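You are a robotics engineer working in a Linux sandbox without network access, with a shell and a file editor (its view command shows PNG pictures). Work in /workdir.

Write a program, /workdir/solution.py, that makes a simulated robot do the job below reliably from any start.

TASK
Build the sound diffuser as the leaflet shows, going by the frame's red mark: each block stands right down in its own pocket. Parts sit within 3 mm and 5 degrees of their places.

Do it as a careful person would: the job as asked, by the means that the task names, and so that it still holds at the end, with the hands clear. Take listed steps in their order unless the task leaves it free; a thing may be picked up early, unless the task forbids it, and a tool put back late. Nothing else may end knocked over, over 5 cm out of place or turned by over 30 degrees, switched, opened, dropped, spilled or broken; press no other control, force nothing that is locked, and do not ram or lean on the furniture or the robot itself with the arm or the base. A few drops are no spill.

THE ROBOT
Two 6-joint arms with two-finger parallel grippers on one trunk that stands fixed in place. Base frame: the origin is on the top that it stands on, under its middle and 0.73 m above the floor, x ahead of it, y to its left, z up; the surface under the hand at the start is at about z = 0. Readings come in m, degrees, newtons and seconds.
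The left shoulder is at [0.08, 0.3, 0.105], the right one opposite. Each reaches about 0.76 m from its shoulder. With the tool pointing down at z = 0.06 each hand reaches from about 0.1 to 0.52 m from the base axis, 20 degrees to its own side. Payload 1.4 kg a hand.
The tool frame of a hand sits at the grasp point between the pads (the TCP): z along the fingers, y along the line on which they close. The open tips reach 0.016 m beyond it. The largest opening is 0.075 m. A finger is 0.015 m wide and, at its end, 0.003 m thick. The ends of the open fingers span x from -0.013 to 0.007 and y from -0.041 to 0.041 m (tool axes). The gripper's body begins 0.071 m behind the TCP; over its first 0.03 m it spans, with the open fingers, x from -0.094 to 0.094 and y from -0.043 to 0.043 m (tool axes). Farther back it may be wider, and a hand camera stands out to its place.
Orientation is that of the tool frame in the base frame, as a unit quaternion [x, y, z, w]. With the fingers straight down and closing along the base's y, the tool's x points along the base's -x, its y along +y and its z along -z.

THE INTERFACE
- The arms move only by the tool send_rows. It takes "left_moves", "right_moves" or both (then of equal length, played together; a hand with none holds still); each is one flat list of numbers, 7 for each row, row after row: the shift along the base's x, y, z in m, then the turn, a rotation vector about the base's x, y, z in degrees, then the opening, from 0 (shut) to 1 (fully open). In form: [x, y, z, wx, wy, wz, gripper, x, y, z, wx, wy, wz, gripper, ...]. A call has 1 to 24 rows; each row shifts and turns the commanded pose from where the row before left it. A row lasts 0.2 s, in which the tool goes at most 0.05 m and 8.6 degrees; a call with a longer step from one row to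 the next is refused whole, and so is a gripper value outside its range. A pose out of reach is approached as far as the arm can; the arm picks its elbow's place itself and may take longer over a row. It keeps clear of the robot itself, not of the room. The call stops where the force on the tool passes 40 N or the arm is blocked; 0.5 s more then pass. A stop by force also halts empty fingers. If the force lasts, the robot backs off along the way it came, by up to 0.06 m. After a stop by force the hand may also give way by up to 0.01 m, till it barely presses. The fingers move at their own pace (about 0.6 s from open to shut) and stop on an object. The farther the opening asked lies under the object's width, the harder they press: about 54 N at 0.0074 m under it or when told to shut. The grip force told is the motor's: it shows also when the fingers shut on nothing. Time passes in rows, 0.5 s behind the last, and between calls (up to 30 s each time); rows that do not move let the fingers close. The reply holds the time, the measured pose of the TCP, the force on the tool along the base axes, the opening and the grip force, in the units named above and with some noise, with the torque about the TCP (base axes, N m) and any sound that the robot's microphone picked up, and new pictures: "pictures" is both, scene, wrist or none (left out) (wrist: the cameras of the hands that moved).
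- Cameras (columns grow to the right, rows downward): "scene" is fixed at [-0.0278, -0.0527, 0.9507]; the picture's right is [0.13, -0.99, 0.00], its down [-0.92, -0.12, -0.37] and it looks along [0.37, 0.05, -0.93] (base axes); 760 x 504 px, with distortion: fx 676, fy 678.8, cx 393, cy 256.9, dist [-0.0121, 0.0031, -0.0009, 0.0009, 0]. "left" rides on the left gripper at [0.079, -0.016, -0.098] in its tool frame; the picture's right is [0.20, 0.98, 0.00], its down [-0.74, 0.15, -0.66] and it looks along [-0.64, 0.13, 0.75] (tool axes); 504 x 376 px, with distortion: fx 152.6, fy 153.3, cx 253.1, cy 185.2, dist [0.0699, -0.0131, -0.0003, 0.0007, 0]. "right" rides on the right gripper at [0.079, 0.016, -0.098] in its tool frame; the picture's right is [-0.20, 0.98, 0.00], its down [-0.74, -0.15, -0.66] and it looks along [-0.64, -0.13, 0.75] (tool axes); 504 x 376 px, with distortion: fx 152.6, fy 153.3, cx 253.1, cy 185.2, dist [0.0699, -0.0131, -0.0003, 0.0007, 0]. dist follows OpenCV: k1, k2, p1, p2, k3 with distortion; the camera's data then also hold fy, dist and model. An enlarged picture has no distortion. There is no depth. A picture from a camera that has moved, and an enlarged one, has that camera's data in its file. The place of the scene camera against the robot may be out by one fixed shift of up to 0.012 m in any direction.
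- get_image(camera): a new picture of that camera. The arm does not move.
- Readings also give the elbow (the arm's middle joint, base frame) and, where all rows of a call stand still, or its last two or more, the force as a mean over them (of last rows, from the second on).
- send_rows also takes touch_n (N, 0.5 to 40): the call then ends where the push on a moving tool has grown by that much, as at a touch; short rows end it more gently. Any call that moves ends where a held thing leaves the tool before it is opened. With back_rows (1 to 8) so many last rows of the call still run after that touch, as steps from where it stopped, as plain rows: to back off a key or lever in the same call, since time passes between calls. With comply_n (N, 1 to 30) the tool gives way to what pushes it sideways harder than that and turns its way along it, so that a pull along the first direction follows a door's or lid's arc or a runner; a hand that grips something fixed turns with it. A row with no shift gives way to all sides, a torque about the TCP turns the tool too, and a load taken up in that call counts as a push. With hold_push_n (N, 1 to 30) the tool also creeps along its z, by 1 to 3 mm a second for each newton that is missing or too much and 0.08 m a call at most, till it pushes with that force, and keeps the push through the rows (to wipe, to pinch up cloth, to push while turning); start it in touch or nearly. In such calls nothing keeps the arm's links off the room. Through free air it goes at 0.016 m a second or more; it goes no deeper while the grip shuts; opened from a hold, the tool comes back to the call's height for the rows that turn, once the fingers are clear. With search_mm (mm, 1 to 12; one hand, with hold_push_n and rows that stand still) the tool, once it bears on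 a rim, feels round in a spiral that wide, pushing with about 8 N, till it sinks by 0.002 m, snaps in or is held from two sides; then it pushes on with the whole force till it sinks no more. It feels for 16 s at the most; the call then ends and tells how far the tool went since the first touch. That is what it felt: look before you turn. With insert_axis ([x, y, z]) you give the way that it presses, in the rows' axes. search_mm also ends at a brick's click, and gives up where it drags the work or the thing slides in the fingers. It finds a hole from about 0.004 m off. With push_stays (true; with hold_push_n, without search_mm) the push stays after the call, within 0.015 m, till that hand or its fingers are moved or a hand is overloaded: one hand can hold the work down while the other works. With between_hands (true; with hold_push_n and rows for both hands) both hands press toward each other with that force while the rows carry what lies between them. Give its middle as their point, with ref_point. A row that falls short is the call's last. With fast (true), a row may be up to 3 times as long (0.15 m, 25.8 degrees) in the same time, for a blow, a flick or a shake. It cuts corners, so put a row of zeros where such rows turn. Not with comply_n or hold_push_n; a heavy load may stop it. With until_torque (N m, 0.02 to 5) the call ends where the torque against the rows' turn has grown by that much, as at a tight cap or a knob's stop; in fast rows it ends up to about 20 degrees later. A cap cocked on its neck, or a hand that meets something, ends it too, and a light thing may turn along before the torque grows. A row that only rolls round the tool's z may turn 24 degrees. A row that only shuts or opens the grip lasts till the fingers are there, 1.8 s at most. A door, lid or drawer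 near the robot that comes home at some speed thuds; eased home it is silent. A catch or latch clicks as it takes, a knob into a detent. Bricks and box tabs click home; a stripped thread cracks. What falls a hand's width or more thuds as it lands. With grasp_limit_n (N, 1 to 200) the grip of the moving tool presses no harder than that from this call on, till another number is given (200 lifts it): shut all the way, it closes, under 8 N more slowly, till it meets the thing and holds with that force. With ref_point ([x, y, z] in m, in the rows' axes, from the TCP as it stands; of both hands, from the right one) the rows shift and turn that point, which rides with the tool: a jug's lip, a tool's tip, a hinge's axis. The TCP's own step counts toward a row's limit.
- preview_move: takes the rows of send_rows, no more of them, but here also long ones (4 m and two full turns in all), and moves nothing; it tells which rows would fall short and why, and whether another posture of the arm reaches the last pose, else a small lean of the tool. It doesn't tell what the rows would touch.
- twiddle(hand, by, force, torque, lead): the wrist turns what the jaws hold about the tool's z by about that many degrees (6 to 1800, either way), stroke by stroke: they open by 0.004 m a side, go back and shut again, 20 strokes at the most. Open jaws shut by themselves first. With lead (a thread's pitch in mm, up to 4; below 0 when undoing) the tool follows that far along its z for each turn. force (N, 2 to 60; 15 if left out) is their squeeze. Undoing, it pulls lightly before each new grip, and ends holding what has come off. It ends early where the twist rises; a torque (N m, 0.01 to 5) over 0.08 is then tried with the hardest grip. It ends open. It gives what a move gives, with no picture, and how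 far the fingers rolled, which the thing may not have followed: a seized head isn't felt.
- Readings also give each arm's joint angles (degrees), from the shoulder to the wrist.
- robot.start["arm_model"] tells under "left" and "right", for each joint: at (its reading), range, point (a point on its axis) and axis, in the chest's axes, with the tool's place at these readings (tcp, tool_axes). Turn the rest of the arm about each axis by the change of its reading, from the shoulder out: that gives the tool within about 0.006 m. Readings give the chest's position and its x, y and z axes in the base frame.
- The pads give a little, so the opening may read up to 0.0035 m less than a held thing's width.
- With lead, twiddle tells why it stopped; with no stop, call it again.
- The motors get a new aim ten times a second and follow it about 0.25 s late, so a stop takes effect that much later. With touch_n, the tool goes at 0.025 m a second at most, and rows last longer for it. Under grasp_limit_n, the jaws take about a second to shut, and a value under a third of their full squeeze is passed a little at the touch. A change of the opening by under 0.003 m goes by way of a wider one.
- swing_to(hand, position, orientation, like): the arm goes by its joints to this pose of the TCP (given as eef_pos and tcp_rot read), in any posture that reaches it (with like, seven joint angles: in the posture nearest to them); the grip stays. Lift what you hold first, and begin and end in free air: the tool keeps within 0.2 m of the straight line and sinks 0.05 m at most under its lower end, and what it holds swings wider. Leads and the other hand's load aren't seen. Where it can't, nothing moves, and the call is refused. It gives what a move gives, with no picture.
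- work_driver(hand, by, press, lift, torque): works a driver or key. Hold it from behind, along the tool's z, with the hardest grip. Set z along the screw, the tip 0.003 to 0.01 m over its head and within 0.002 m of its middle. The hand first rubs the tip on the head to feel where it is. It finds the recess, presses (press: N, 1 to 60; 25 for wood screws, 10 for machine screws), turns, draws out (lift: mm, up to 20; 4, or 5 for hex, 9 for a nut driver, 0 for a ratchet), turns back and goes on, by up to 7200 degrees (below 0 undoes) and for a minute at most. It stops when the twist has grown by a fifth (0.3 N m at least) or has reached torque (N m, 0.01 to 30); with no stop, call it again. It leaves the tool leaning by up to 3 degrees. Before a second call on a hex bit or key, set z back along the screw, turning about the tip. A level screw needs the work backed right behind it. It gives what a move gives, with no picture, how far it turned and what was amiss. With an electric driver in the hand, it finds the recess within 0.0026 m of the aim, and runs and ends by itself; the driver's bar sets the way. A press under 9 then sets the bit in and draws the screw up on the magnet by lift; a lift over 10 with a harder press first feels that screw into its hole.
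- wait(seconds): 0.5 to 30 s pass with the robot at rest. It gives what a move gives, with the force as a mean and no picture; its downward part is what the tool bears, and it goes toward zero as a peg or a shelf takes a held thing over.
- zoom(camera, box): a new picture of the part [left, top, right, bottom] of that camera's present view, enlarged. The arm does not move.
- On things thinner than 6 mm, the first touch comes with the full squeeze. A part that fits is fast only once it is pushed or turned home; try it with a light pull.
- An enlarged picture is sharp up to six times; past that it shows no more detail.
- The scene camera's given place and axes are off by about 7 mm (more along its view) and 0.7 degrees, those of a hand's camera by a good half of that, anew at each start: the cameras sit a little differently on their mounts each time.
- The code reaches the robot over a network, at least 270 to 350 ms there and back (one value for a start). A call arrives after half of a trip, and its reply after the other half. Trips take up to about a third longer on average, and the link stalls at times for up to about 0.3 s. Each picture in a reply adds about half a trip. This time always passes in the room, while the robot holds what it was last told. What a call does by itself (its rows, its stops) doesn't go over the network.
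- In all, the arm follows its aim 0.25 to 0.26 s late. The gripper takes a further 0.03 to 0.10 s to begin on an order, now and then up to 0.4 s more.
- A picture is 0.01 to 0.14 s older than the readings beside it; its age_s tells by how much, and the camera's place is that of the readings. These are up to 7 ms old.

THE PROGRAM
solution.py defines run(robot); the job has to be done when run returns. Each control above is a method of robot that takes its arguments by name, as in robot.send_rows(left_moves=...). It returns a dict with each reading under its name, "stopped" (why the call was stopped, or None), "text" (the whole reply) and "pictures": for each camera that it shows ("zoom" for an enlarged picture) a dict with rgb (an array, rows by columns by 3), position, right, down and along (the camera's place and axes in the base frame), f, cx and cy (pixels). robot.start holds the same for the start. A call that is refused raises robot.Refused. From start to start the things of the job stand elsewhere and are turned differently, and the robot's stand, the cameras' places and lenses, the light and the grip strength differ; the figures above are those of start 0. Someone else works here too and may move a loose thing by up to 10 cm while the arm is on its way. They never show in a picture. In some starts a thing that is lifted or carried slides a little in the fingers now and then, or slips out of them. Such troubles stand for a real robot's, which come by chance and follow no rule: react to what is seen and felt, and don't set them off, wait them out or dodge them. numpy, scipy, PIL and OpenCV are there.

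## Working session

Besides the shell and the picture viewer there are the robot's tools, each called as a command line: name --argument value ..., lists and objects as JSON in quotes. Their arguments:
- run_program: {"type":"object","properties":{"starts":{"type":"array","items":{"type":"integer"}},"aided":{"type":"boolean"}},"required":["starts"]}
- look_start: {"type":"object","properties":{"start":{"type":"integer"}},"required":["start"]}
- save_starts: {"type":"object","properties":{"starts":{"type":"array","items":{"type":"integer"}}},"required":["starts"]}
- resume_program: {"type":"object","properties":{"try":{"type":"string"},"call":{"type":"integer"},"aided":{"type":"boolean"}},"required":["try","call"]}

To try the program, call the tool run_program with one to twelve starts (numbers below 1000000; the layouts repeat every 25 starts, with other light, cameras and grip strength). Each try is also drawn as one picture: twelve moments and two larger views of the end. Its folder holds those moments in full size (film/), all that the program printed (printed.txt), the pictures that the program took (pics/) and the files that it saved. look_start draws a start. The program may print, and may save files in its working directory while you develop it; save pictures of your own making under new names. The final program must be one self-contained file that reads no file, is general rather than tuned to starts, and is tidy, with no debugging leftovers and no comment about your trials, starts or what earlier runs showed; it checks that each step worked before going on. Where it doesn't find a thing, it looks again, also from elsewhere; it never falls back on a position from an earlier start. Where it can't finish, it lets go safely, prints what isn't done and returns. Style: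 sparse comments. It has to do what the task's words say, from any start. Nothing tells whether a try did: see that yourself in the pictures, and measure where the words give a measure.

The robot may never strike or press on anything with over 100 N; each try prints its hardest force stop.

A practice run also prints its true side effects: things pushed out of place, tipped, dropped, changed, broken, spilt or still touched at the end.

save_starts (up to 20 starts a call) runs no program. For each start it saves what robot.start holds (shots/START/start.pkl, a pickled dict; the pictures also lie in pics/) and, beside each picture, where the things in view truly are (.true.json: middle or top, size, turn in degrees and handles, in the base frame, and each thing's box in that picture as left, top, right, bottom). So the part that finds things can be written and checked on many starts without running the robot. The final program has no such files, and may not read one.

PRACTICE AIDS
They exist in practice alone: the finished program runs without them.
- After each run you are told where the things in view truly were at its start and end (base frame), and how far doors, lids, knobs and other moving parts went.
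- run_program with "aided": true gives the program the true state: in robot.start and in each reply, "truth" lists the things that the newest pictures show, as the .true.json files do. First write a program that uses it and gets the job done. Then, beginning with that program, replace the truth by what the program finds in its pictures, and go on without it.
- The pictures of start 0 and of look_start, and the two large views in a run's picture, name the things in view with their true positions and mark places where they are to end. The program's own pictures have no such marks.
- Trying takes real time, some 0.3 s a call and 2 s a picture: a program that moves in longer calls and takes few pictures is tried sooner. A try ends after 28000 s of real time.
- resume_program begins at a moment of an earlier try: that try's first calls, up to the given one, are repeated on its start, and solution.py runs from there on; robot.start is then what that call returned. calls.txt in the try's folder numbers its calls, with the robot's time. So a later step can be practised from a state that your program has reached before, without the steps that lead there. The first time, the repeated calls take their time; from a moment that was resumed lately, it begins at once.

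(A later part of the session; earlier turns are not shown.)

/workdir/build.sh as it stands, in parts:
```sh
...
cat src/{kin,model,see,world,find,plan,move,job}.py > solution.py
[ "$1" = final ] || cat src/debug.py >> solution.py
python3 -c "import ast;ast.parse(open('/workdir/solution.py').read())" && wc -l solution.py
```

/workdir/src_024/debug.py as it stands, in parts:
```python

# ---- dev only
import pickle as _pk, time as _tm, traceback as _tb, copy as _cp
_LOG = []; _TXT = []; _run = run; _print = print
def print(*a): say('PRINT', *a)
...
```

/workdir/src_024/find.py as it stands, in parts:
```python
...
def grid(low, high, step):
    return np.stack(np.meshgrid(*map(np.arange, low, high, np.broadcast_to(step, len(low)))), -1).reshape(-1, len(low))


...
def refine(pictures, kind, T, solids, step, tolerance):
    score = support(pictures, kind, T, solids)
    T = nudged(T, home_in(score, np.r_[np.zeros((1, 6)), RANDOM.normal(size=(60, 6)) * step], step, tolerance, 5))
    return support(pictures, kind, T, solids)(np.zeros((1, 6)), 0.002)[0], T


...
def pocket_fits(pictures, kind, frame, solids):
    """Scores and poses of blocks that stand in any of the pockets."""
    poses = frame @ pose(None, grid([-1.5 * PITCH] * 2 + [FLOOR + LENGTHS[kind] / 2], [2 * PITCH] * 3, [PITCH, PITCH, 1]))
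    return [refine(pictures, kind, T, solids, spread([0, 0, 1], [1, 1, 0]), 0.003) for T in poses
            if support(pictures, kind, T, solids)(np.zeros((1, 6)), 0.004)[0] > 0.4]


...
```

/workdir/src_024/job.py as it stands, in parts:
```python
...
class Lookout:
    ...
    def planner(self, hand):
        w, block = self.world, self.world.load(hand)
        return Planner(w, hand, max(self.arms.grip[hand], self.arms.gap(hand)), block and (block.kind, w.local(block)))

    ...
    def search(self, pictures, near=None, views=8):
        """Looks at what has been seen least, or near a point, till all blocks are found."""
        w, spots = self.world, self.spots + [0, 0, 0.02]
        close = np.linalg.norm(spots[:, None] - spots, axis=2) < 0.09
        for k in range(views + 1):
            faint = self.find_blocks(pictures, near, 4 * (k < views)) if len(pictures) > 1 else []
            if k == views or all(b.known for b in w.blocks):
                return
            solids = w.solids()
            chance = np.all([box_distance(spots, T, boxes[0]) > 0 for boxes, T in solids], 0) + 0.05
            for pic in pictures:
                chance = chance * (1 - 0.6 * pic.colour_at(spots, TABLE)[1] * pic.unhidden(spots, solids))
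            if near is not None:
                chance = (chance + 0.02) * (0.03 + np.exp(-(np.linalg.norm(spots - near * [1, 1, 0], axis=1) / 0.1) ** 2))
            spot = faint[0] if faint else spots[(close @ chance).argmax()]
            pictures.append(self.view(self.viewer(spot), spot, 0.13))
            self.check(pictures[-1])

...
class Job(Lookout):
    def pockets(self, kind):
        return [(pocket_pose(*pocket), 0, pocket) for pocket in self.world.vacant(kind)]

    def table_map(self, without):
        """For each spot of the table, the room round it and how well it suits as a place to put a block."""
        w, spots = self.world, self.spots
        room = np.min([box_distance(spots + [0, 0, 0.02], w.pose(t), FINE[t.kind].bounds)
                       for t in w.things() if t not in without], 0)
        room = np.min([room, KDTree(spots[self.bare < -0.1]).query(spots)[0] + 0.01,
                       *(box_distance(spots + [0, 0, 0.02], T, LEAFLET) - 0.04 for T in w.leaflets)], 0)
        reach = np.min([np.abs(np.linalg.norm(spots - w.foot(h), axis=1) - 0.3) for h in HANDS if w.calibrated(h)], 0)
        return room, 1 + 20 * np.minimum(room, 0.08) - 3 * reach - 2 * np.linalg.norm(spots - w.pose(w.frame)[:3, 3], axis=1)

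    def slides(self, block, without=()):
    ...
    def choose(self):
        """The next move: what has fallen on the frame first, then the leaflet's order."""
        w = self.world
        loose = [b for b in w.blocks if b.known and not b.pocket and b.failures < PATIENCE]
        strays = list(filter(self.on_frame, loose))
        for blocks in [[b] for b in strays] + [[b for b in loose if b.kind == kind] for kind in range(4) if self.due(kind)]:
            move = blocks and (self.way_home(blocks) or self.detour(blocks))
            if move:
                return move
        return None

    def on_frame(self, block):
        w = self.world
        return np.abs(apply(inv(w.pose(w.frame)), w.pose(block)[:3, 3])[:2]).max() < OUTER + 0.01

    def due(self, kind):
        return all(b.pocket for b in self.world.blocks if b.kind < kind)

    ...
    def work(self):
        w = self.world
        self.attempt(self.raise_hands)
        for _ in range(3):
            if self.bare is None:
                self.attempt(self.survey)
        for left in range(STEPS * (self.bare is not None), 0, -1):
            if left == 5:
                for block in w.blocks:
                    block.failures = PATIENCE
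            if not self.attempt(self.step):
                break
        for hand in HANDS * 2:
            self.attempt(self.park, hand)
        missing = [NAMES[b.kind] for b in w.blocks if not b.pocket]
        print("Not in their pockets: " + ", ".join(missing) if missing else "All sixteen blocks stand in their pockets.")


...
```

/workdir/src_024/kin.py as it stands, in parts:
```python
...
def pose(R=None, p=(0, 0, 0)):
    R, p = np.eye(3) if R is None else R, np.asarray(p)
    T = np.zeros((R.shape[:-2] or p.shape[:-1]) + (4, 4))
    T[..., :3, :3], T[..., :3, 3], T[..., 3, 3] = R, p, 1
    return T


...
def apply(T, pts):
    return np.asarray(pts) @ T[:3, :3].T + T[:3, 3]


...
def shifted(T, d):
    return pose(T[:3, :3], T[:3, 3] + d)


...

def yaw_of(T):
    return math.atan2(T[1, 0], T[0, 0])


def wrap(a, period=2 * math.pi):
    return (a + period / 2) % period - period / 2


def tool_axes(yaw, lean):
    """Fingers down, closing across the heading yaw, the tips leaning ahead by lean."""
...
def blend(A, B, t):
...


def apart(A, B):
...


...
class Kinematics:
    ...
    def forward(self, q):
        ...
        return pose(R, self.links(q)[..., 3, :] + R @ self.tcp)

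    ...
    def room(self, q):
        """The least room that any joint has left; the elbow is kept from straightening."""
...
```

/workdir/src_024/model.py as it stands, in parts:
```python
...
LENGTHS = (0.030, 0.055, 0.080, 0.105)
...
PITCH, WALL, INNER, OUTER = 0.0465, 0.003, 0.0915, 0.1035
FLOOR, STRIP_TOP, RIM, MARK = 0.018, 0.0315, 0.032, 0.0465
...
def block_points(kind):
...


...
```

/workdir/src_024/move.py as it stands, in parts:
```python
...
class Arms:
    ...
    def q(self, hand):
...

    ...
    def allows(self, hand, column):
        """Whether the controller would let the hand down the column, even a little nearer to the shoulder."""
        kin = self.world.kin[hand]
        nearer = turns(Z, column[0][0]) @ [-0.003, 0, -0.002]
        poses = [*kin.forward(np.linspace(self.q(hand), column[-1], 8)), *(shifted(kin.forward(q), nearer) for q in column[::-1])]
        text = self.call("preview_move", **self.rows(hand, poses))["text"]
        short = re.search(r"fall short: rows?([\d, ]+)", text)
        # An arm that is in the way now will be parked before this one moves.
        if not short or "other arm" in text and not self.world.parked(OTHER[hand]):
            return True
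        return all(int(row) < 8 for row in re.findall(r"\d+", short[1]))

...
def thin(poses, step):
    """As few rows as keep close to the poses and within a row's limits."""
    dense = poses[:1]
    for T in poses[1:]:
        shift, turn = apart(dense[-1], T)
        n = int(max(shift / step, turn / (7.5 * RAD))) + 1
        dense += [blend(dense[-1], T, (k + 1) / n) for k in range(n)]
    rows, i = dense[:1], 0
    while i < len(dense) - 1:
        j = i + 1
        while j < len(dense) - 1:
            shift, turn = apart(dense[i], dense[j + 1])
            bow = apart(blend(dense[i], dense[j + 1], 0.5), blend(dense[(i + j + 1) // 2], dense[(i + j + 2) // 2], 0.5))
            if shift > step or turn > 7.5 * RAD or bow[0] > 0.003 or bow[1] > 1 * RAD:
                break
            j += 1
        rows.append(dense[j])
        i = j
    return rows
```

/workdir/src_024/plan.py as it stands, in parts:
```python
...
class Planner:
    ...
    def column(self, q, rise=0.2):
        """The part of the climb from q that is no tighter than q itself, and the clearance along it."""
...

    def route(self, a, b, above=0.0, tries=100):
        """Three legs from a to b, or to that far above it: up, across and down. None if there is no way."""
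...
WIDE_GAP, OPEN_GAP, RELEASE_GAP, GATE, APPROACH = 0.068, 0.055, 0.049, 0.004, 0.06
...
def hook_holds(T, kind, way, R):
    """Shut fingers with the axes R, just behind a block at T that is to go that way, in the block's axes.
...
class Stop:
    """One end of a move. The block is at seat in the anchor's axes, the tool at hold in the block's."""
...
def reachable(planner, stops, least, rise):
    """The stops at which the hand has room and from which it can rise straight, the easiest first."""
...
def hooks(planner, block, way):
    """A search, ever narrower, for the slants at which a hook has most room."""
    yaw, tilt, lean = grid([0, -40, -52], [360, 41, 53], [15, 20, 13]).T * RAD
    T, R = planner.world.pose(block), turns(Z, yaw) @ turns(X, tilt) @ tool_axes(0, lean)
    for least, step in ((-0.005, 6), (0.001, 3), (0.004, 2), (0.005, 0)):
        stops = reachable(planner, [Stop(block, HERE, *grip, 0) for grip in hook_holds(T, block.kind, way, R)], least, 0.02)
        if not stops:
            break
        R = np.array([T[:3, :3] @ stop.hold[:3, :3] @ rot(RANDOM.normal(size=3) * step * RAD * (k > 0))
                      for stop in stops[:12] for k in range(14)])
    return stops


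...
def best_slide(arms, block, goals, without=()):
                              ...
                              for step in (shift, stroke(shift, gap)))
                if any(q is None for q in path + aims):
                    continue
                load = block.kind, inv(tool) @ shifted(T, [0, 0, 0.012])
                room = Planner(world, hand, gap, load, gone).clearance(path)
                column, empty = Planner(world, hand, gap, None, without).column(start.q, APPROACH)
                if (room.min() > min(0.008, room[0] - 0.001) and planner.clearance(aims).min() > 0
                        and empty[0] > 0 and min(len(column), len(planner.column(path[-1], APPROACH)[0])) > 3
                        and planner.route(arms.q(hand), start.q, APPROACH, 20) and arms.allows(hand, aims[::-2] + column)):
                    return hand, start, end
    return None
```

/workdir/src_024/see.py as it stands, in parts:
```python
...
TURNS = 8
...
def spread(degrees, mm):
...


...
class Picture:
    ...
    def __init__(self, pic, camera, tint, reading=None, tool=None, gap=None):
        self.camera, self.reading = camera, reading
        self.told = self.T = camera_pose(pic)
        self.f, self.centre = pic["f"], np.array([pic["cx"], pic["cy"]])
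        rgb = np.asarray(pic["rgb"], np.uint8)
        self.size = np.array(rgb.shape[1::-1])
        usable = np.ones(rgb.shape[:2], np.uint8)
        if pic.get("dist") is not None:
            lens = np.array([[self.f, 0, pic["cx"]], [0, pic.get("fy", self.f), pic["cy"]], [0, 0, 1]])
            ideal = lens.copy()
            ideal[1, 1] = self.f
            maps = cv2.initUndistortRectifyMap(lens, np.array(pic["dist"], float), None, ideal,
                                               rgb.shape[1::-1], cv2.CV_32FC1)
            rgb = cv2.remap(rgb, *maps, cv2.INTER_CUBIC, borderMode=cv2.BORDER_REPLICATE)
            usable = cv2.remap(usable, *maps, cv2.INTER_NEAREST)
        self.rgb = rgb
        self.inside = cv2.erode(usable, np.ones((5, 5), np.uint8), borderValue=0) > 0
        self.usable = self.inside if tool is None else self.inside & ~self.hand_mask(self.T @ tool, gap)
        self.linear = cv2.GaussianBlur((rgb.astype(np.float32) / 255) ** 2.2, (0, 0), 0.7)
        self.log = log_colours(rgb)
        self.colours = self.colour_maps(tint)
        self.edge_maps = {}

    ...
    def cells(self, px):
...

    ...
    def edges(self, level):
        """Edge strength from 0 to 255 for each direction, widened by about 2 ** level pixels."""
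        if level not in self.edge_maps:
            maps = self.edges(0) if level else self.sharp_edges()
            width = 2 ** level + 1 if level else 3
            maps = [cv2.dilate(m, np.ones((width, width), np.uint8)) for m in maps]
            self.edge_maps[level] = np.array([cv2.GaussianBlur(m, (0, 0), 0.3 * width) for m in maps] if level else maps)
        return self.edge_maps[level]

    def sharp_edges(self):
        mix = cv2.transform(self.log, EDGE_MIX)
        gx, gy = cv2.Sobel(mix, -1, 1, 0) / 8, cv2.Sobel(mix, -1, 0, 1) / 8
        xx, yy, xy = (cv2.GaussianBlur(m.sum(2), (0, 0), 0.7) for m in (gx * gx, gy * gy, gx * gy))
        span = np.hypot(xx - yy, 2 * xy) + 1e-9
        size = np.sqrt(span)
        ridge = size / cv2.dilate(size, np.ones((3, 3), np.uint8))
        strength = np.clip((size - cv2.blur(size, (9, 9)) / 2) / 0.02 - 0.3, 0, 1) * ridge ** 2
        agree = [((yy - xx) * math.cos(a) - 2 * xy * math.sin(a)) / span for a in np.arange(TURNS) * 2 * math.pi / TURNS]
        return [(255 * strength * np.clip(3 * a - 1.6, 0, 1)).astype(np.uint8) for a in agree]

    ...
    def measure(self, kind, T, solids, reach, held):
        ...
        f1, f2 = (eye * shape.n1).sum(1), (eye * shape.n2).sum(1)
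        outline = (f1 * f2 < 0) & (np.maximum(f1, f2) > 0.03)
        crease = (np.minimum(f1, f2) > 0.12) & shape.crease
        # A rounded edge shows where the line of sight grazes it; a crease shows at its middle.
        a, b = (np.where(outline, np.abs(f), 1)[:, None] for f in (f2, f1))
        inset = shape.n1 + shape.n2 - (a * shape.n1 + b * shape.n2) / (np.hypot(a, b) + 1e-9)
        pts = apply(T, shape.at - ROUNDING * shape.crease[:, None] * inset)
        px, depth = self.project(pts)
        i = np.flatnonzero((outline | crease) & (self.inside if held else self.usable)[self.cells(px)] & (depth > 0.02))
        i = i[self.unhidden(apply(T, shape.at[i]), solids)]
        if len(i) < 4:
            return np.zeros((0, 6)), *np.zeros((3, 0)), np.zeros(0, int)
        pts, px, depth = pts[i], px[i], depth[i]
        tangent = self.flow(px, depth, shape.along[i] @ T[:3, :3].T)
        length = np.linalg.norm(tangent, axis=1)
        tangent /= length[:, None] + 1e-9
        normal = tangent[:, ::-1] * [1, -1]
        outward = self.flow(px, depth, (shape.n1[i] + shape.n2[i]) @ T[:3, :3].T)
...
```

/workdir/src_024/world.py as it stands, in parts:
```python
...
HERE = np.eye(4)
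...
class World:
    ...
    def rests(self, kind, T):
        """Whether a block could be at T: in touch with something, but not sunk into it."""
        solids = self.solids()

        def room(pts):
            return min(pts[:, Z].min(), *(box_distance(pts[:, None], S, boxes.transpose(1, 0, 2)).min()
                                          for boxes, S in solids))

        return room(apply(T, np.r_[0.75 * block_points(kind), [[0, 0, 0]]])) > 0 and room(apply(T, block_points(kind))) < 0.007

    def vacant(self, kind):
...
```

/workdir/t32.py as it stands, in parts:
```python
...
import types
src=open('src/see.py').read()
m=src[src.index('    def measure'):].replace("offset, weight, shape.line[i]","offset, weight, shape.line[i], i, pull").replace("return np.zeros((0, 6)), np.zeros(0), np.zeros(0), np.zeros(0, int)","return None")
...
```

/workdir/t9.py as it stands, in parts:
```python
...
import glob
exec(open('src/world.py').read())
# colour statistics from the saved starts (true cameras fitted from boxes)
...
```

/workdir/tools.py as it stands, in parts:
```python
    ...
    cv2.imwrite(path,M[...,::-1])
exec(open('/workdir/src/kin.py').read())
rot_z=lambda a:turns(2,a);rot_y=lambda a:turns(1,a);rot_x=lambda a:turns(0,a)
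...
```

```bash
cd /workdir && python3 - <<'EOF'
def sub(p,*pairs):
    s=open(p).read()
    for a,b in pairs:
        assert s.count(a)==1,(p,a,s.count(a))
        s=s.replace(a,b)
    open(p,'w').write(s)
helpers='''def yaw_of(T):
    return math.atan2(T[1, 0], T[0, 0])


def wrap(a, period=2 * math.pi):
    return (a + period / 2) % period - period / 2


'''
sub('src/kin.py',(helpers,''))
sub('src/debug.py',('# ---- dev only\n','# ---- dev only\n'+helpers))
open('dev.py','a').write(helpers)
sub('src/see.py',
("""        agree = [((yy - xx) * math.cos(a) - 2 * xy * math.sin(a)) / span for a in np.arange(TURNS) * 2 * math.pi / TURNS]
""","""        angles = np.arange(TURNS) * 2 * math.pi / TURNS
        agree = [((yy - xx) * math.cos(a) - 2 * xy * math.sin(a)) / span for a in angles]
"""),
("""            maps = [cv2.dilate(m, np.ones((width, width), np.uint8)) for m in maps]
            self.edge_maps[level] = np.array([cv2.GaussianBlur(m, (0, 0), 0.3 * width) for m in maps] if level else maps)
""","""            maps = [cv2.dilate(m, np.ones((width, width), np.uint8)) for m in maps]
            if level:
                maps = [cv2.GaussianBlur(m, (0, 0), 0.3 * width) for m in maps]
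            self.edge_maps[level] = np.array(maps)
"""),
("""        i = np.flatnonzero((outline | crease) & (self.inside if held else self.usable)[self.cells(px)] & (depth > 0.02))
""","""        in_view = (self.inside if held else self.usable)[self.cells(px)] & (depth > 0.02)
        i = np.flatnonzero((outline | crease) & in_view)
""") if 0 else ("        self.rgb = rgb\n","        self.rgb = rgb\n"))
sub('src/world.py',("""        return room(apply(T, np.r_[0.75 * block_points(kind), [[0, 0, 0]]])) > 0 and room(apply(T, block_points(kind))) < 0.007
""","""        skin = block_points(kind)
        return room(apply(T, np.r_[0.75 * skin, [[0, 0, 0]]])) > 0 and room(apply(T, skin)) < 0.007
"""))
sub('src/find.py',("""    poses = frame @ pose(None, grid([-1.5 * PITCH] * 2 + [FLOOR + LENGTHS[kind] / 2], [2 * PITCH] * 3, [PITCH, PITCH, 1]))
    return [refine(pictures, kind, T, solids, spread([0, 0, 1], [1, 1, 0]), 0.003) for T in poses
""","""    places = grid([-1.5 * PITCH] * 2 + [FLOOR + LENGTHS[kind] / 2], [2 * PITCH] * 3, [PITCH, PITCH, 1])
    return [refine(pictures, kind, T, solids, spread([0, 0, 1], [1, 1, 0]), 0.003) for T in frame @ pose(None, places)
"""))
sub('src/plan.py',("""        stops = reachable(planner, [Stop(block, HERE, *grip, 0) for grip in hook_holds(T, block.kind, way, R)], least, 0.02)
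""","""        every = [Stop(block, HERE, *grip, 0) for grip in hook_holds(T, block.kind, way, R)]
        stops = reachable(planner, every, least, 0.02)
"""),
("""                        and planner.route(arms.q(hand), start.q, APPROACH, 20) and arms.allows(hand, aims[::-2] + column)):
""","""                        and planner.route(arms.q(hand), start.q, APPROACH, 20)
                        and arms.allows(hand, aims[::-2] + column)):
"""))
sub('src/move.py',("""        poses = [*kin.forward(np.linspace(self.q(hand), column[-1], 8)), *(shifted(kin.forward(q), nearer) for q in column[::-1])]
""","""        poses = list(kin.forward(np.linspace(self.q(hand), column[-1], 8)))
        poses += [shifted(kin.forward(q), nearer) for q in column[::-1]]
"""),
("""            bow = apart(blend(dense[i], dense[j + 1], 0.5), blend(dense[(i + j + 1) // 2], dense[(i + j + 2) // 2], 0.5))
""","""            middle = blend(dense[(i + j + 1) // 2], dense[(i + j + 2) // 2], 0.5)
            bow = apart(blend(dense[i], dense[j + 1], 0.5), middle)
"""))
sub('src/job.py',("""                chance = (chance + 0.02) * (0.03 + np.exp(-(np.linalg.norm(spots - near * [1, 1, 0], axis=1) / 0.1) ** 2))
""","""                distance = np.linalg.norm(spots - near * [1, 1, 0], axis=1)
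                chance = (chance + 0.02) * (0.03 + np.exp(-(distance / 0.1) ** 2))
"""),
("""        return room, 1 + 20 * np.minimum(room, 0.08) - 3 * reach - 2 * np.linalg.norm(spots - w.pose(w.frame)[:3, 3], axis=1)
""","""        distance = np.linalg.norm(spots - w.pose(w.frame)[:3, 3], axis=1)
        return room, 1 + 20 * np.minimum(room, 0.08) - 3 * reach - 2 * distance
"""),
("""        strays = list(filter(self.on_frame, loose))
        for blocks in [[b] for b in strays] + [[b for b in loose if b.kind == kind] for kind in range(4) if self.due(kind)]:
""","""        strays = [[b] for b in loose if self.on_frame(b)]
        for blocks in strays + [[b for b in loose if b.kind == kind] for kind in range(4) if self.due(kind)]:
"""),
("""        print("Not in their pockets: " + ", ".join(missing) if missing else "All sixteen blocks stand in their pockets.")
""","""        if missing:
            print("Blocks that are not in their pockets:", ", ".join(missing))
        else:
            print("All sixteen blocks stand in their pockets.")
"""))
EOF
awk 'length>120 {print FILENAME": "FNR": "$0}' src/{kin,model,see,world,find,plan,move,job}.py; ./build.sh
```

```text
src/see.py: 219:         """Finds the shape's edges near where they are expected: how they move with a nudge, and how far off they are."""
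2124 solution.py
```

```bash
cd /workdir && sed -i 's/"""Finds the shape.s edges near where they are expected: how they move with a nudge, and how far off they are."""/"""Finds the edges near where they are expected: how they move with a nudge, and how far off they are."""/' src/see.py && ./build.sh
```

```text
2124 solution.py
```

run_program --starts '[1001,2004,3005,4006,5008,6009,7010,8013,9015,10016,11017,12018]' --aided true

```text
start 1001: the program ran to its end; ended at 721 s after 473 calls; force stops 0; side effects: none; picture: runs/025_start1001/film.png
truly, at the start (base frame, m): diffuser frame middle [0.278, -0.012, 0.016], turned -90.0 degrees; short block middle [0.206, -0.175, 0.015], turned -64.0 degrees; short block middle [0.19, 0.184, 0.015], turned -98.0 degrees; short block middle [0.405, 0.278, 0.015], turned -81.0 degrees; short block middle [0.369, 0.14, 0.015], turned -47.0 degrees; medium block middle [0.368, -0.234, 0.028], turned -67.0 degrees; medium block middle [0.321, -0.159, 0.028], turned -116.0 degrees; medium block middle [0.103, 0.168, 0.028], turned 17.0 degrees; medium block middle [0.236, -0.296, 0.028], turned -54.0 degrees; long block middle [0.468, -0.055, 0.04], turned -81.0 degrees; long block middle [0.291, 0.134, 0.04], turned -80.0 degrees; long block middle [0.275, 0.234, 0.04], turned -75.0 degrees; long block middle [0.458, -0.214, 0.04], turned 161.0 degrees; extra long block middle [0.465, -0.291, 0.053], turned -93.0 degrees; extra long block middle [0.117, -0.168, 0.053], turned -92.0 degrees; extra long block middle [0.461, 0.124, 0.053], turned -115.0 degrees
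truly, at the end (base frame, m): diffuser frame middle [0.278, -0.011, 0.016], turned -90.0 degrees; short block middle [0.301, -0.082, 0.033], turned -91.0 degrees; short block middle [0.349, 0.011, 0.033], turned -91.0 degrees; short block middle [0.256, 0.059, 0.033], turned 180.0 degrees; short block middle [0.208, -0.034, 0.033], turned 0.0 degrees; medium block middle [0.209, 0.059, 0.046], turned -1.0 degrees; medium block middle [0.255, -0.034, 0.046], turned -90.0 degrees; medium block middle [0.302, 0.012, 0.046], turned -1.0 degrees; medium block middle [0.348, -0.082, 0.046], turned 0.0 degrees; long block middle [0.208, 0.012, 0.058], turned 0.0 degrees; long block middle [0.349, 0.058, 0.058], turned -90.0 degrees; long block middle [0.302, -0.035, 0.058], turned -90.0 degrees; long block middle [0.254, -0.082, 0.058], turned 180.0 degrees; extra long block middle [0.208, -0.081, 0.071], turned -90.0 degrees; extra long block middle [0.348, -0.036, 0.071], turned 0.0 degrees; extra long block middle [0.255, 0.012, 0.071], turned -91.0 degrees
seated 16 calls 473 sim 720.7 real 999 cpu 90 troubles []

start 2004: the program ran to its end; ended at 673 s after 405 calls; force stops 0; side effects: none; picture: runs/025_start2004/film.png
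truly, at the start (base frame, m): diffuser frame middle [0.323, -0.07, 0.016], turned -90.0 degrees; short block middle [0.168, -0.228, 0.015], turned -81.0 degrees; short block middle [0.107, 0.029, 0.015], turned -116.0 degrees; short block middle [0.496, 0.184, 0.015], turned -98.0 degrees; short block middle [0.387, 0.088, 0.015], turned -85.0 degrees; medium block middle [0.366, -0.234, 0.028], turned -93.0 degrees; medium block middle [0.256, -0.227, 0.028], turned -76.0 degrees; medium block middle [0.105, 0.118, 0.028], turned -90.0 degrees; medium block middle [0.274, -0.303, 0.028], turned -45.0 degrees; long block middle [0.444, -0.258, 0.04], turned 158.0 degrees; long block middle [0.31, 0.107, 0.04], turned -85.0 degrees; long block middle [0.281, 0.193, 0.04], turned -99.0 degrees; long block middle [0.388, -0.385, 0.04], turned 138.0 degrees; extra long block middle [0.467, -0.335, 0.053], turned -94.0 degrees; extra long block middle [0.172, -0.332, 0.053], turned -84.0 degrees; extra long block middle [0.458, 0.08, 0.053], turned 142.0 degrees
truly, at the end (base frame, m): diffuser frame middle [0.323, -0.07, 0.016], turned -90.0 degrees; short block middle [0.393, -0.046, 0.033], turned -90.0 degrees; short block middle [0.3, 0.0, 0.033], turned 180.0 degrees; short block middle [0.253, -0.093, 0.033], turned 180.0 degrees; short block middle [0.347, -0.14, 0.033], turned -90.0 degrees; medium block middle [0.393, -0.14, 0.046], turned -90.0 degrees; medium block middle [0.253, 0.001, 0.046], turned 0.0 degrees; medium block middle [0.346, -0.047, 0.046], turned -90.0 degrees; medium block middle [0.3, -0.093, 0.046], turned 0.0 degrees; long block middle [0.3, -0.14, 0.058], turned 180.0 degrees; long block middle [0.393, 0.0, 0.058], turned -90.0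 degrees; long block middle [0.347, -0.094, 0.058], turned -90.0 degrees; long block middle [0.253, -0.046, 0.058], turned 180.0 degrees; extra long block middle [0.393, -0.093, 0.071], turned -90.0 degrees; extra long block middle [0.253, -0.14, 0.071], turned 0.0 degrees; extra long block middle [0.299, -0.047, 0.071], turned 180.0 degrees
seated 16 calls 405 sim 672.4 real 903 cpu 75 troubles []

start 3005: the program ran to its end; ended at 715 s after 423 calls; force stops 0; side effects: none; picture: runs/025_start3005/film.png
truly, at the start (base frame, m): diffuser frame middle [0.322, 0.035, 0.016], turned -89.0 degrees; short block middle [0.112, -0.081, 0.015], turned -104.0 degrees; short block middle [0.166, 0.098, 0.015], turned -10.0 degrees; short block middle [0.449, 0.298, 0.015], turned 163.0 degrees; short block middle [0.39, 0.211, 0.015], turned -73.0 degrees; medium block middle [0.378, -0.161, 0.028], turned -77.0 degrees; medium block middle [0.305, -0.118, 0.028], turned -97.0 degrees; medium block middle [0.184, 0.312, 0.028], turned -167.0 degrees; medium block middle [0.253, -0.255, 0.028], turned -104.0 degrees; long block middle [0.466, -0.158, 0.04], turned 49.0 degrees; long block middle [0.315, 0.213, 0.04], turned -89.0 degrees; long block middle [0.289, 0.299, 0.04], turned -116.0 degrees; long block middle [0.4, -0.241, 0.04], turned -155.0 degrees; extra long block middle [0.473, -0.231, 0.053], turned -59.0 degrees; extra long block middle [0.152, -0.194, 0.053], turned -95.0 degrees; extra long block middle [0.475, 0.158, 0.053], turned -30.0 degrees
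truly, at the end (base frame, m): diffuser frame middle [0.322, 0.035, 0.016], turned -89.0 degrees; short block middle [0.253, 0.011, 0.033], turned -89.0 degrees; short block middle [0.392, 0.06, 0.033], turned 1.0 degrees; short block middle [0.347, -0.034, 0.033], turned 91.0 degrees; short block middle [0.298, 0.105, 0.033], turned -89.0 degrees; medium block middle [0.251, 0.104, 0.046], turned 1.0 degrees; medium block middle [0.394, -0.034, 0.046], turned -89.0 degrees; medium block middle [0.3, 0.011, 0.046], turned 91.0 degrees; medium block middle [0.345, 0.059, 0.046], turned -89.0 degrees; long block middle [0.346, 0.012, 0.058], turned 90.0 degrees; long block middle [0.391, 0.106, 0.058], turned -89.0 degrees; long block middle [0.3, -0.035, 0.058], turned -179.0 degrees; long block middle [0.252, 0.057, 0.058], turned -89.0 degrees; extra long block middle [0.299, 0.058, 0.071], turned 1.0 degrees; extra long block middle [0.254, -0.036, 0.071], turned -89.0 degrees; extra long block middle [0.393, 0.013, 0.071], turned 1.0 degrees
seated 16 calls 423 sim 714.6 real 988 cpu 86 troubles []

start 4006: the program ran to its end; ended at 733 s after 436 calls; force stops 0; side effects: none; picture: runs/025_start4006/film.png
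truly, at the start (base frame, m): diffuser frame middle [0.338, 0.021, 0.016], turned -88.0 degrees; short block middle [0.154, -0.098, 0.015], turned 77.0 degrees; short block middle [0.184, 0.114, 0.015], turned -97.0 degrees; short block middle [0.463, 0.273, 0.015], turned -101.0 degrees; short block middle [0.364, 0.189, 0.015], turned -141.0 degrees; medium block middle [0.368, -0.167, 0.028], turned -81.0 degrees; medium block middle [0.296, -0.158, 0.028], turned -112.0 degrees; medium block middle [0.231, 0.296, 0.028], turned -89.0 degrees; medium block middle [0.266, -0.234, 0.028], turned 91.0 degrees; long block middle [0.448, -0.127, 0.04], turned -84.0 degrees; long block middle [0.284, 0.198, 0.04], turned -75.0 degrees; long block middle [0.303, 0.314, 0.04], turned -75.0 degrees; long block middle [0.406, -0.257, 0.04], turned -27.0 degrees; extra long block middle [0.489, -0.203, 0.053], turned -108.0 degrees; extra long block middle [0.186, -0.204, 0.053], turned -96.0 degrees; extra long block middle [0.438, 0.175, 0.053], turned 118.0 degrees
truly, at the end (base frame, m): diffuser frame middle [0.338, 0.021, 0.016], turned -88.0 degrees; short block middle [0.363, -0.048, 0.033], turned 92.0 degrees; short block middle [0.269, -0.004, 0.033], turned -88.0 degrees; short block middle [0.407, 0.047, 0.033], turned -88.0 degrees; short block middle [0.312, 0.091, 0.033], turned -177.0 degrees; medium block middle [0.265, 0.089, 0.046], turned 2.0 degrees; medium block middle [0.411, -0.046, 0.046], turned -88.0 degrees; medium block middle [0.315, -0.003, 0.046], turned -179.0 degrees; medium block middle [0.36, 0.045, 0.046], turned 92.0 degrees; long block middle [0.267, 0.042, 0.058], turned -88.0 degrees; long block middle [0.406, 0.094, 0.058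], turned -88.0 degrees; long block middle [0.362, -0.001, 0.058], turned -88.0 degrees; long block middle [0.317, -0.05, 0.058], turned 2.0 degrees; extra long block middle [0.409, 0.001, 0.071], turned -88.0 degrees; extra long block middle [0.27, -0.051, 0.071], turned -88.0 degrees; extra long block middle [0.314, 0.044, 0.071], turned 92.0 degrees
seated 16 calls 436 sim 733.2 real 949 cpu 81 troubles ['medium block: it has slid in the fingers']

start 5008: the program ran to its end; ended at 758 s after 431 calls; force stops 0; side effects: none; picture: runs/025_start5008/film.png
truly, at the start (base frame, m): diffuser frame middle [0.322, -0.058, 0.016], turned -91.0 degrees; short block middle [0.09, -0.101, 0.015], turned 86.0 degrees; short block middle [0.211, 0.097, 0.015], turned -115.0 degrees; short block middle [0.454, 0.197, 0.015], turned 11.0 degrees; short block middle [0.353, 0.09, 0.015], turned -78.0 degrees; medium block middle [0.374, -0.213, 0.028], turned -105.0 degrees; medium block middle [0.299, -0.201, 0.028], turned -88.0 degrees; medium block middle [0.132, 0.184, 0.028], turned 128.0 degrees; medium block middle [0.345, -0.28, 0.028], turned -101.0 degrees; long block middle [0.457, -0.225, 0.04], turned 74.0 degrees; long block middle [0.303, 0.202, 0.04], turned -80.0 degrees; long block middle [0.378, -0.358, 0.04], turned -128.0 degrees; extra long block middle [0.477, -0.308, 0.053], turned -51.0 degrees; extra long block middle [0.215, -0.353, 0.053], turned -120.0 degrees; extra long block middle [0.448, 0.099, 0.053], turned -84.0 degrees; extra long block middle [0.37, 0.159, 0.053], turned -161.0 degrees
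truly, at the end (base frame, m): diffuser frame middle [0.322, -0.058, 0.016], turned -91.0 degrees; short block middle [0.301, 0.013, 0.033], turned 89.0 degrees; short block middle [0.393, -0.037, 0.033], turned 179.0 degrees; short block middle [0.344, -0.129, 0.033], turned -1.0 degrees; short block middle [0.252, -0.08, 0.033], turned -91.0 degrees; medium block middle [0.346, -0.035, 0.046], turned -92.0 degrees; medium block middle [0.299, -0.081, 0.046], turned -91.0 degrees; medium block middle [0.254, 0.014, 0.046], turned 89.0 degrees; medium block middle [0.391, -0.13, 0.046], turned -92.0 degrees; long block middle [0.345, -0.082, 0.058], turned 88.0 degrees; long block middle [0.253, -0.034, 0.058], turned -92.0 degrees; long block middle [0.394, 0.011, 0.058], turned -91.0 degrees; long block middle [0.297, -0.128, 0.058], turned -91.0 degrees; extra long block middle [0.299, -0.034, 0.071], turned -1.0 degrees; extra long block middle [0.392, -0.083, 0.071], turned -92.0 degrees; extra long block middle [0.251, -0.127, 0.071], turned -91.0 degrees
seated 16 calls 431 sim 757.9 real 983 cpu 77 troubles []

start 6009: the program ran to its end; ended at 693 s after 429 calls; force stops 0; side effects: none; picture: runs/025_start6009/film.png
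truly, at the start (base frame, m): diffuser frame middle [0.351, 0.03, 0.016], turned -86.0 degrees; short block middle [0.089, -0.087, 0.015], turned -3.0 degrees; short block middle [0.154, 0.121, 0.015], turned -117.0 degrees; short block middle [0.466, 0.291, 0.015], turned -85.0 degrees; short block middle [0.396, 0.187, 0.015], turned -81.0 degrees; medium block middle [0.381, -0.126, 0.028], turned -106.0 degrees; medium block middle [0.263, -0.126, 0.028], turned -83.0 degrees; medium block middle [0.147, 0.208, 0.028], turned 95.0 degrees; medium block middle [0.312, -0.22, 0.028], turned -65.0 degrees; long block middle [0.466, -0.182, 0.04], turned -93.0 degrees; long block middle [0.295, 0.191, 0.04], turned -83.0 degrees; long block middle [0.312, 0.302, 0.04], turned -110.0 degrees; long block middle [0.38, -0.233, 0.04], turned -100.0 degrees; extra long block middle [0.464, -0.244, 0.053], turned -77.0 degrees; extra long block middle [0.227, -0.249, 0.053], turned -117.0 degrees; extra long block middle [0.465, 0.213, 0.053], turned -96.0 degrees
truly, at the end (base frame, m): diffuser frame middle [0.351, 0.03, 0.016], turned -86.0 degrees; short block middle [0.419, 0.057, 0.033], turned 94.0 degrees; short block middle [0.282, 0.002, 0.033], turned -86.0 degrees; short block middle [0.323, 0.098, 0.033], turned -177.0 degrees; short block middle [0.379, -0.038, 0.033], turned -86.0 degrees; medium block middle [0.425, -0.036, 0.046], turned -86.0 degrees; medium block middle [0.373, 0.054, 0.046], turned -87.0 degrees; medium block middle [0.329, 0.005, 0.046], turned 93.0 degrees; medium block middle [0.277, 0.095, 0.046], turned 4.0 degrees; long block middle [0.279, 0.049, 0.058], turned -86.0 degrees; long block middle [0.416, 0.105, 0.058],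 turned -87.0 degrees; long block middle [0.376, 0.008, 0.058], turned -177.0 degrees; long block middle [0.332, -0.042, 0.058], turned -86.0 degrees; extra long block middle [0.422, 0.011, 0.071], turned -86.0 degrees; extra long block middle [0.285, -0.045, 0.071], turned -86.0 degrees; extra long block middle [0.37, 0.101, 0.071], turned -86.0 degrees
seated 16 calls 429 sim 692.9 real 914 cpu 77 troubles ['short block: a block is not where it was']

start 7010: the program ran to its end; ended at 713 s after 431 calls; force stops 0; side effects: none; picture: runs/025_start7010/film.png
truly, at the start (base frame, m): diffuser frame middle [0.311, 0.03, 0.016], turned -92.0 degrees; short block middle [0.186, -0.154, 0.015], turned -82.0 degrees; short block middle [0.099, 0.071, 0.015], turned -74.0 degrees; short block middle [0.381, 0.368, 0.015], turned 155.0 degrees; short block middle [0.38, 0.184, 0.015], turned -101.0 degrees; medium block middle [0.386, -0.123, 0.028], turned 97.0 degrees; medium block middle [0.285, -0.144, 0.028], turned -87.0 degrees; medium block middle [0.148, 0.22, 0.028], turned 66.0 degrees; medium block middle [0.335, -0.23, 0.028], turned -109.0 degrees; long block middle [0.469, -0.063, 0.04], turned 179.0 degrees; long block middle [0.3, 0.178, 0.04], turned -77.0 degrees; long block middle [0.306, 0.267, 0.04], turned -98.0 degrees; long block middle [0.456, -0.162, 0.04], turned -109.0 degrees; extra long block middle [0.487, -0.244, 0.053], turned -122.0 degrees; extra long block middle [0.09, -0.095, 0.053], turned -88.0 degrees; extra long block middle [0.476, 0.165, 0.053], turned -100.0 degrees
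truly, at the end (base frame, m): diffuser frame middle [0.311, 0.03, 0.016], turned -92.0 degrees; short block middle [0.29, 0.101, 0.033], turned -92.0 degrees; short block middle [0.382, 0.05, 0.033], turned -2.0 degrees; short block middle [0.24, 0.009, 0.033], turned 88.0 degrees; short block middle [0.331, -0.042, 0.033], turned -92.0 degrees; medium block middle [0.286, 0.008, 0.046], turned 88.0 degrees; medium block middle [0.378, -0.043, 0.046], turned -93.0 degrees; medium block middle [0.244, 0.102, 0.046], turned 178.0 degrees; medium block middle [0.335, 0.052, 0.046], turned -92.0 degrees; long block middle [0.333, 0.006, 0.058], turned 178.0 degrees; long block middle [0.285, -0.04, 0.058], turned -92.0 degrees; long block middle [0.384, 0.097, 0.058], turned -92.0 degrees; long block middle [0.241, 0.056, 0.058], turned -92.0 degrees; extra long block middle [0.38, 0.004, 0.071], turned -92.0 degrees; extra long block middle [0.337, 0.099, 0.071], turned -2.0 degrees; extra long block middle [0.288, 0.054, 0.071], turned -93.0 degrees
seated 16 calls 431 sim 712.9 real 982 cpu 82 troubles ['extra long block: stopped in row 8 (right hand): the h']

start 8013: the program ran to its end; ended at 720 s after 449 calls; force stops 1, the hardest at 40 N; side effects: none; picture: runs/025_start8013/film.png
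truly, at the start (base frame, m): diffuser frame middle [0.309, 0.047, 0.016], turned -93.0 degrees; short block middle [0.239, -0.123, 0.015], turned -79.0 degrees; short block middle [0.127, 0.13, 0.015], turned -118.0 degrees; short block middle [0.449, 0.278, 0.015], turned -115.0 degrees; short block middle [0.376, 0.214, 0.015], turned -90.0 degrees; medium block middle [0.391, -0.145, 0.028], turned -79.0 degrees; medium block middle [0.318, -0.133, 0.028], turned -103.0 degrees; medium block middle [0.181, 0.308, 0.028], turned 14.0 degrees; medium block middle [0.262, -0.205, 0.028], turned -115.0 degrees; long block middle [0.471, -0.146, 0.04], turned -102.0 degrees; long block middle [0.314, 0.199, 0.04], turned -89.0 degrees; long block middle [0.317, 0.282, 0.04], turned 76.0 degrees; long block middle [0.387, -0.212, 0.04], turned -94.0 degrees; extra long block middle [0.431, -0.275, 0.053], turned -87.0 degrees; extra long block middle [0.126, -0.161, 0.053], turned -102.0 degrees; extra long block middle [0.466, 0.19, 0.053], turned -19.0 degrees
truly, at the end (base frame, m): diffuser frame middle [0.309, 0.047, 0.016], turned -93.0 degrees; short block middle [0.238, 0.027, 0.033], turned -92.0 degrees; short block middle [0.329, -0.025, 0.033], turned -93.0 degrees; short block middle [0.289, 0.118, 0.033], turned 178.0 degrees; short block middle [0.38, 0.066, 0.033], turned -93.0 degrees; medium block middle [0.242, 0.12, 0.046], turned -3.0 degrees; medium block middle [0.376, -0.027, 0.046], turned -93.0 degrees; medium block middle [0.285, 0.025, 0.046], turned -92.0 degrees; medium block middle [0.334, 0.069, 0.046], turned -93.0 degrees; long block middle [0.24, 0.073, 0.058], turned -92.0 degrees; long block middle [0.383, 0.113, 0.058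], turned -93.0 degrees; long block middle [0.282, -0.022, 0.058], turned -3.0 degrees; long block middle [0.332, 0.022, 0.058], turned -93.0 degrees; extra long block middle [0.378, 0.02, 0.071], turned -3.0 degrees; extra long block middle [0.236, -0.02, 0.071], turned -92.0 degrees; extra long block middle [0.336, 0.115, 0.071], turned -3.0 degrees
seated 16 calls 449 sim 719.5 real 957 cpu 76 troubles ['short block: the block is not made out']

start 9015: the program ran to its end; ended at 679 s after 422 calls; force stops 0; side effects: none; picture: runs/025_start9015/film.png
truly, at the start (base frame, m): diffuser frame middle [0.335, 0.047, 0.016], turned -91.0 degrees; short block middle [0.201, -0.125, 0.015], turned 35.0 degrees; short block middle [0.112, 0.135, 0.015], turned -54.0 degrees; short block middle [0.442, 0.285, 0.015], turned -83.0 degrees; short block middle [0.364, 0.201, 0.015], turned -83.0 degrees; medium block middle [0.376, -0.16, 0.028], turned -155.0 degrees; medium block middle [0.175, -0.013, 0.028], turned -98.0 degrees; medium block middle [0.161, 0.284, 0.028], turned -78.0 degrees; medium block middle [0.329, -0.24, 0.028], turned -46.0 degrees; long block middle [0.469, -0.142, 0.04], turned -104.0 degrees; long block middle [0.293, 0.202, 0.04], turned -79.0 degrees; long block middle [0.297, 0.266, 0.04], turned -97.0 degrees; long block middle [0.412, -0.281, 0.04], turned -26.0 degrees; extra long block middle [0.493, -0.217, 0.053], turned -109.0 degrees; extra long block middle [0.183, -0.217, 0.053], turned -124.0 degrees; extra long block middle [0.473, 0.196, 0.053], turned -89.0 degrees
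truly, at the end (base frame, m): diffuser frame middle [0.335, 0.047, 0.016], turned -91.0 degrees; short block middle [0.264, 0.025, 0.033], turned -1.0 degrees; short block middle [0.357, -0.023, 0.033], turned -91.0 degrees; short block middle [0.314, 0.118, 0.033], turned -91.0 degrees; short block middle [0.406, 0.069, 0.033], turned -92.0 degrees; medium block middle [0.359, 0.07, 0.046], turned -91.0 degrees; medium block middle [0.311, 0.024, 0.046], turned -91.0 degrees; medium block middle [0.267, 0.119, 0.046], turned -91.0 degrees; medium block middle [0.403, -0.024, 0.046], turned -1.0 degrees; long block middle [0.31, -0.022, 0.058], turned -91.0 degrees; long block middle [0.266, 0.072, 0.058], turned -91.0 degrees; long block middle [0.407, 0.116, 0.058], turned -91.0 degrees; long block middle [0.358, 0.023, 0.058], turned -1.0 degrees; extra long block middle [0.405, 0.022, 0.071], turned -91.0 degrees; extra long block middle [0.264, -0.021, 0.071], turned -91.0 degrees; extra long block middle [0.36, 0.117, 0.071], turned -92.0 degrees
seated 16 calls 422 sim 679.2 real 913 cpu 68 troubles ['short block: the fingers do not get down to the block']

start 10016: the program ran to its end; ended at 839 s after 514 calls; force stops 0; side effects: none; picture: runs/025_start10016/film.png
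truly, at the start (base frame, m): diffuser frame middle [0.31, -0.065, 0.016], turned -84.0 degrees; short block middle [0.187, -0.245, 0.015], turned 64.0 degrees; short block middle [0.176, 0.098, 0.015], turned -54.0 degrees; short block middle [0.478, 0.167, 0.015], turned -75.0 degrees; short block middle [0.381, 0.095, 0.015], turned -79.0 degrees; medium block middle [0.481, -0.165, 0.028], turned -85.0 degrees; medium block middle [0.318, -0.223, 0.028], turned -120.0 degrees; medium block middle [0.072, 0.08, 0.028], turned 144.0 degrees; medium block middle [0.309, -0.345, 0.028], turned -102.0 degrees; long block middle [0.473, -0.231, 0.04], turned -6.0 degrees; long block middle [0.312, 0.092, 0.04], turned -76.0 degrees; long block middle [0.263, 0.174, 0.04], turned -119.0 degrees; long block middle [0.394, -0.353, 0.04], turned -112.0 degrees; extra long block middle [0.483, -0.333, 0.053], turned -83.0 degrees; extra long block middle [0.196, -0.319, 0.053], turned -107.0 degrees; extra long block middle [0.478, 0.038, 0.053], turned -98.0 degrees
truly, at the end (base frame, m): diffuser frame middle [0.31, -0.065, 0.016], turned -84.0 degrees; short block middle [0.28, 0.002, 0.033], turned 96.0 degrees; short block middle [0.378, -0.036, 0.033], turned -84.0 degrees; short block middle [0.242, -0.096, 0.033], turned -84.0 degrees; short block middle [0.34, -0.133, 0.033], turned -85.0 degrees; medium block middle [0.289, -0.091, 0.046], turned 6.0 degrees; medium block middle [0.331, -0.039, 0.046], turned -84.0 degrees; medium block middle [0.386, -0.128, 0.046], turned 6.0 degrees; medium block middle [0.234, -0.002, 0.046], turned 6.0 degrees; long block middle [0.373, 0.011, 0.058], turned 5.0 degrees; long block middle [0.294, -0.138, 0.058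], turned -84.0 degrees; long block middle [0.336, -0.086, 0.058], turned -175.0 degrees; long block middle [0.238, -0.049, 0.058], turned -84.0 degrees; extra long block middle [0.326, 0.007, 0.071], turned -84.0 degrees; extra long block middle [0.247, -0.142, 0.071], turned -84.0 degrees; extra long block middle [0.382, -0.082, 0.071], turned -84.0 degrees
seated 16 calls 514 sim 839.1 real 1109 cpu 99 troubles ['short block: the block does not go in']

start 11017: the program ran to its end; ended at 720 s after 434 calls; force stops 0; side effects: none; picture: runs/025_start11017/film.png
truly, at the start (base frame, m): diffuser frame middle [0.319, -0.066, 0.016], turned -90.0 degrees; short block middle [0.215, -0.217, 0.015], turned 22.0 degrees; short block middle [0.154, -0.021, 0.015], turned -85.0 degrees; short block middle [0.491, 0.193, 0.015], turned -92.0 degrees; short block middle [0.368, 0.088, 0.015], turned -89.0 degrees; medium block middle [0.463, -0.142, 0.028], turned -98.0 degrees; medium block middle [0.164, -0.142, 0.028], turned -120.0 degrees; medium block middle [0.118, 0.154, 0.028], turned -55.0 degrees; medium block middle [0.301, -0.223, 0.028], turned -79.0 degrees; long block middle [0.471, -0.27, 0.04], turned -90.0 degrees; long block middle [0.294, 0.102, 0.04], turned -105.0 degrees; long block middle [0.304, 0.192, 0.04], turned -102.0 degrees; long block middle [0.375, -0.303, 0.04], turned -103.0 degrees; extra long block middle [0.428, -0.375, 0.053], turned -86.0 degrees; extra long block middle [0.217, -0.325, 0.053], turned -76.0 degrees; extra long block middle [0.448, 0.084, 0.053], turned -140.0 degrees
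truly, at the end (base frame, m): diffuser frame middle [0.319, -0.066, 0.016], turned -90.0 degrees; short block middle [0.39, -0.043, 0.033], turned 0.0 degrees; short block middle [0.296, 0.004, 0.033], turned -90.0 degrees; short block middle [0.249, -0.089, 0.033], turned -90.0 degrees; short block middle [0.342, -0.136, 0.033], turned -90.0 degrees; medium block middle [0.343, -0.043, 0.046], turned -90.0 degrees; medium block middle [0.295, -0.089, 0.046], turned 180.0 degrees; medium block middle [0.249, 0.004, 0.046], turned 180.0 degrees; medium block middle [0.389, -0.136, 0.046], turned -90.0 degrees; long block middle [0.342, -0.089, 0.058], turned -91.0 degrees; long block middle [0.39, 0.004, 0.058], turned -90.0 degrees; long block middle [0.25, -0.042, 0.058], turned 180.0 degrees; long block middle [0.295, -0.136, 0.058], turned -90.0 degrees; extra long block middle [0.296, -0.042, 0.071], turned 0.0 degrees; extra long block middle [0.343, 0.004, 0.071], turned 0.0 degrees; extra long block middle [0.249, -0.136, 0.071], turned 180.0 degrees
seated 16 calls 434 sim 720.3 real 945 cpu 72 troubles ['long block: the block is not where it was put']

start 12018: the program ran to its end; ended at 637 s after 396 calls; force stops 0; side effects: none; picture: runs/025_start12018/film.png
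truly, at the start (base frame, m): diffuser frame middle [0.301, -0.374, 0.016], turned -87.0 degrees; short block middle [0.164, -0.557, 0.015], turned -109.0 degrees; short block middle [0.204, -0.22, 0.015], turned -97.0 degrees; short block middle [0.456, -0.118, 0.015], turned -90.0 degrees; short block middle [0.44, -0.21, 0.015], turned 66.0 degrees; medium block middle [0.384, -0.541, 0.028], turned -92.0 degrees; medium block middle [0.289, -0.528, 0.028], turned -106.0 degrees; medium block middle [0.122, -0.128, 0.028], turned -119.0 degrees; medium block middle [0.305, -0.62, 0.028], turned -106.0 degrees; long block middle [0.474, -0.401, 0.04], turned -75.0 degrees; long block middle [0.306, -0.211, 0.04], turned -76.0 degrees; long block middle [0.295, -0.1, 0.04], turned -108.0 degrees; long block middle [0.395, -0.62, 0.04], turned -152.0 degrees; extra long block middle [0.479, -0.653, 0.053], turned -82.0 degrees; extra long block middle [0.083, -0.464, 0.053], turned 50.0 degrees; extra long block middle [0.467, -0.299, 0.053], turned 24.0 degrees
truly, at the end (base frame, m): diffuser frame middle [0.301, -0.374, 0.016], turned -87.0 degrees; short block middle [0.328, -0.443, 0.033], turned -87.0 degrees; short block middle [0.232, -0.4, 0.033], turned -177.0 degrees; short block middle [0.274, -0.305, 0.033], turned -87.0 degrees; short block middle [0.371, -0.347, 0.033], turned 93.0 degrees; medium block middle [0.279, -0.399, 0.046], turned -87.0 degrees; medium block middle [0.374, -0.44, 0.046], turned -87.0 degrees; medium block middle [0.324, -0.35, 0.046], turned -177.0 degrees; medium block middle [0.228, -0.307, 0.046], turned -87.0 degrees; long block middle [0.231, -0.354, 0.058], turned -87.0 degrees; long block middle [0.368, -0.3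, 0.058], turned -87.0 degrees; long block middle [0.281, -0.445, 0.058], turned -177.0 degrees; long block middle [0.326, -0.396, 0.058], turned -88.0 degrees; extra long block middle [0.277, -0.351, 0.071], turned -88.0 degrees; extra long block middle [0.234, -0.447, 0.071], turned 93.0 degrees; extra long block middle [0.373, -0.394, 0.071], turned 3.0 degrees
seated 16 calls 396 sim 636.5 real 882 cpu 79 troubles []
```

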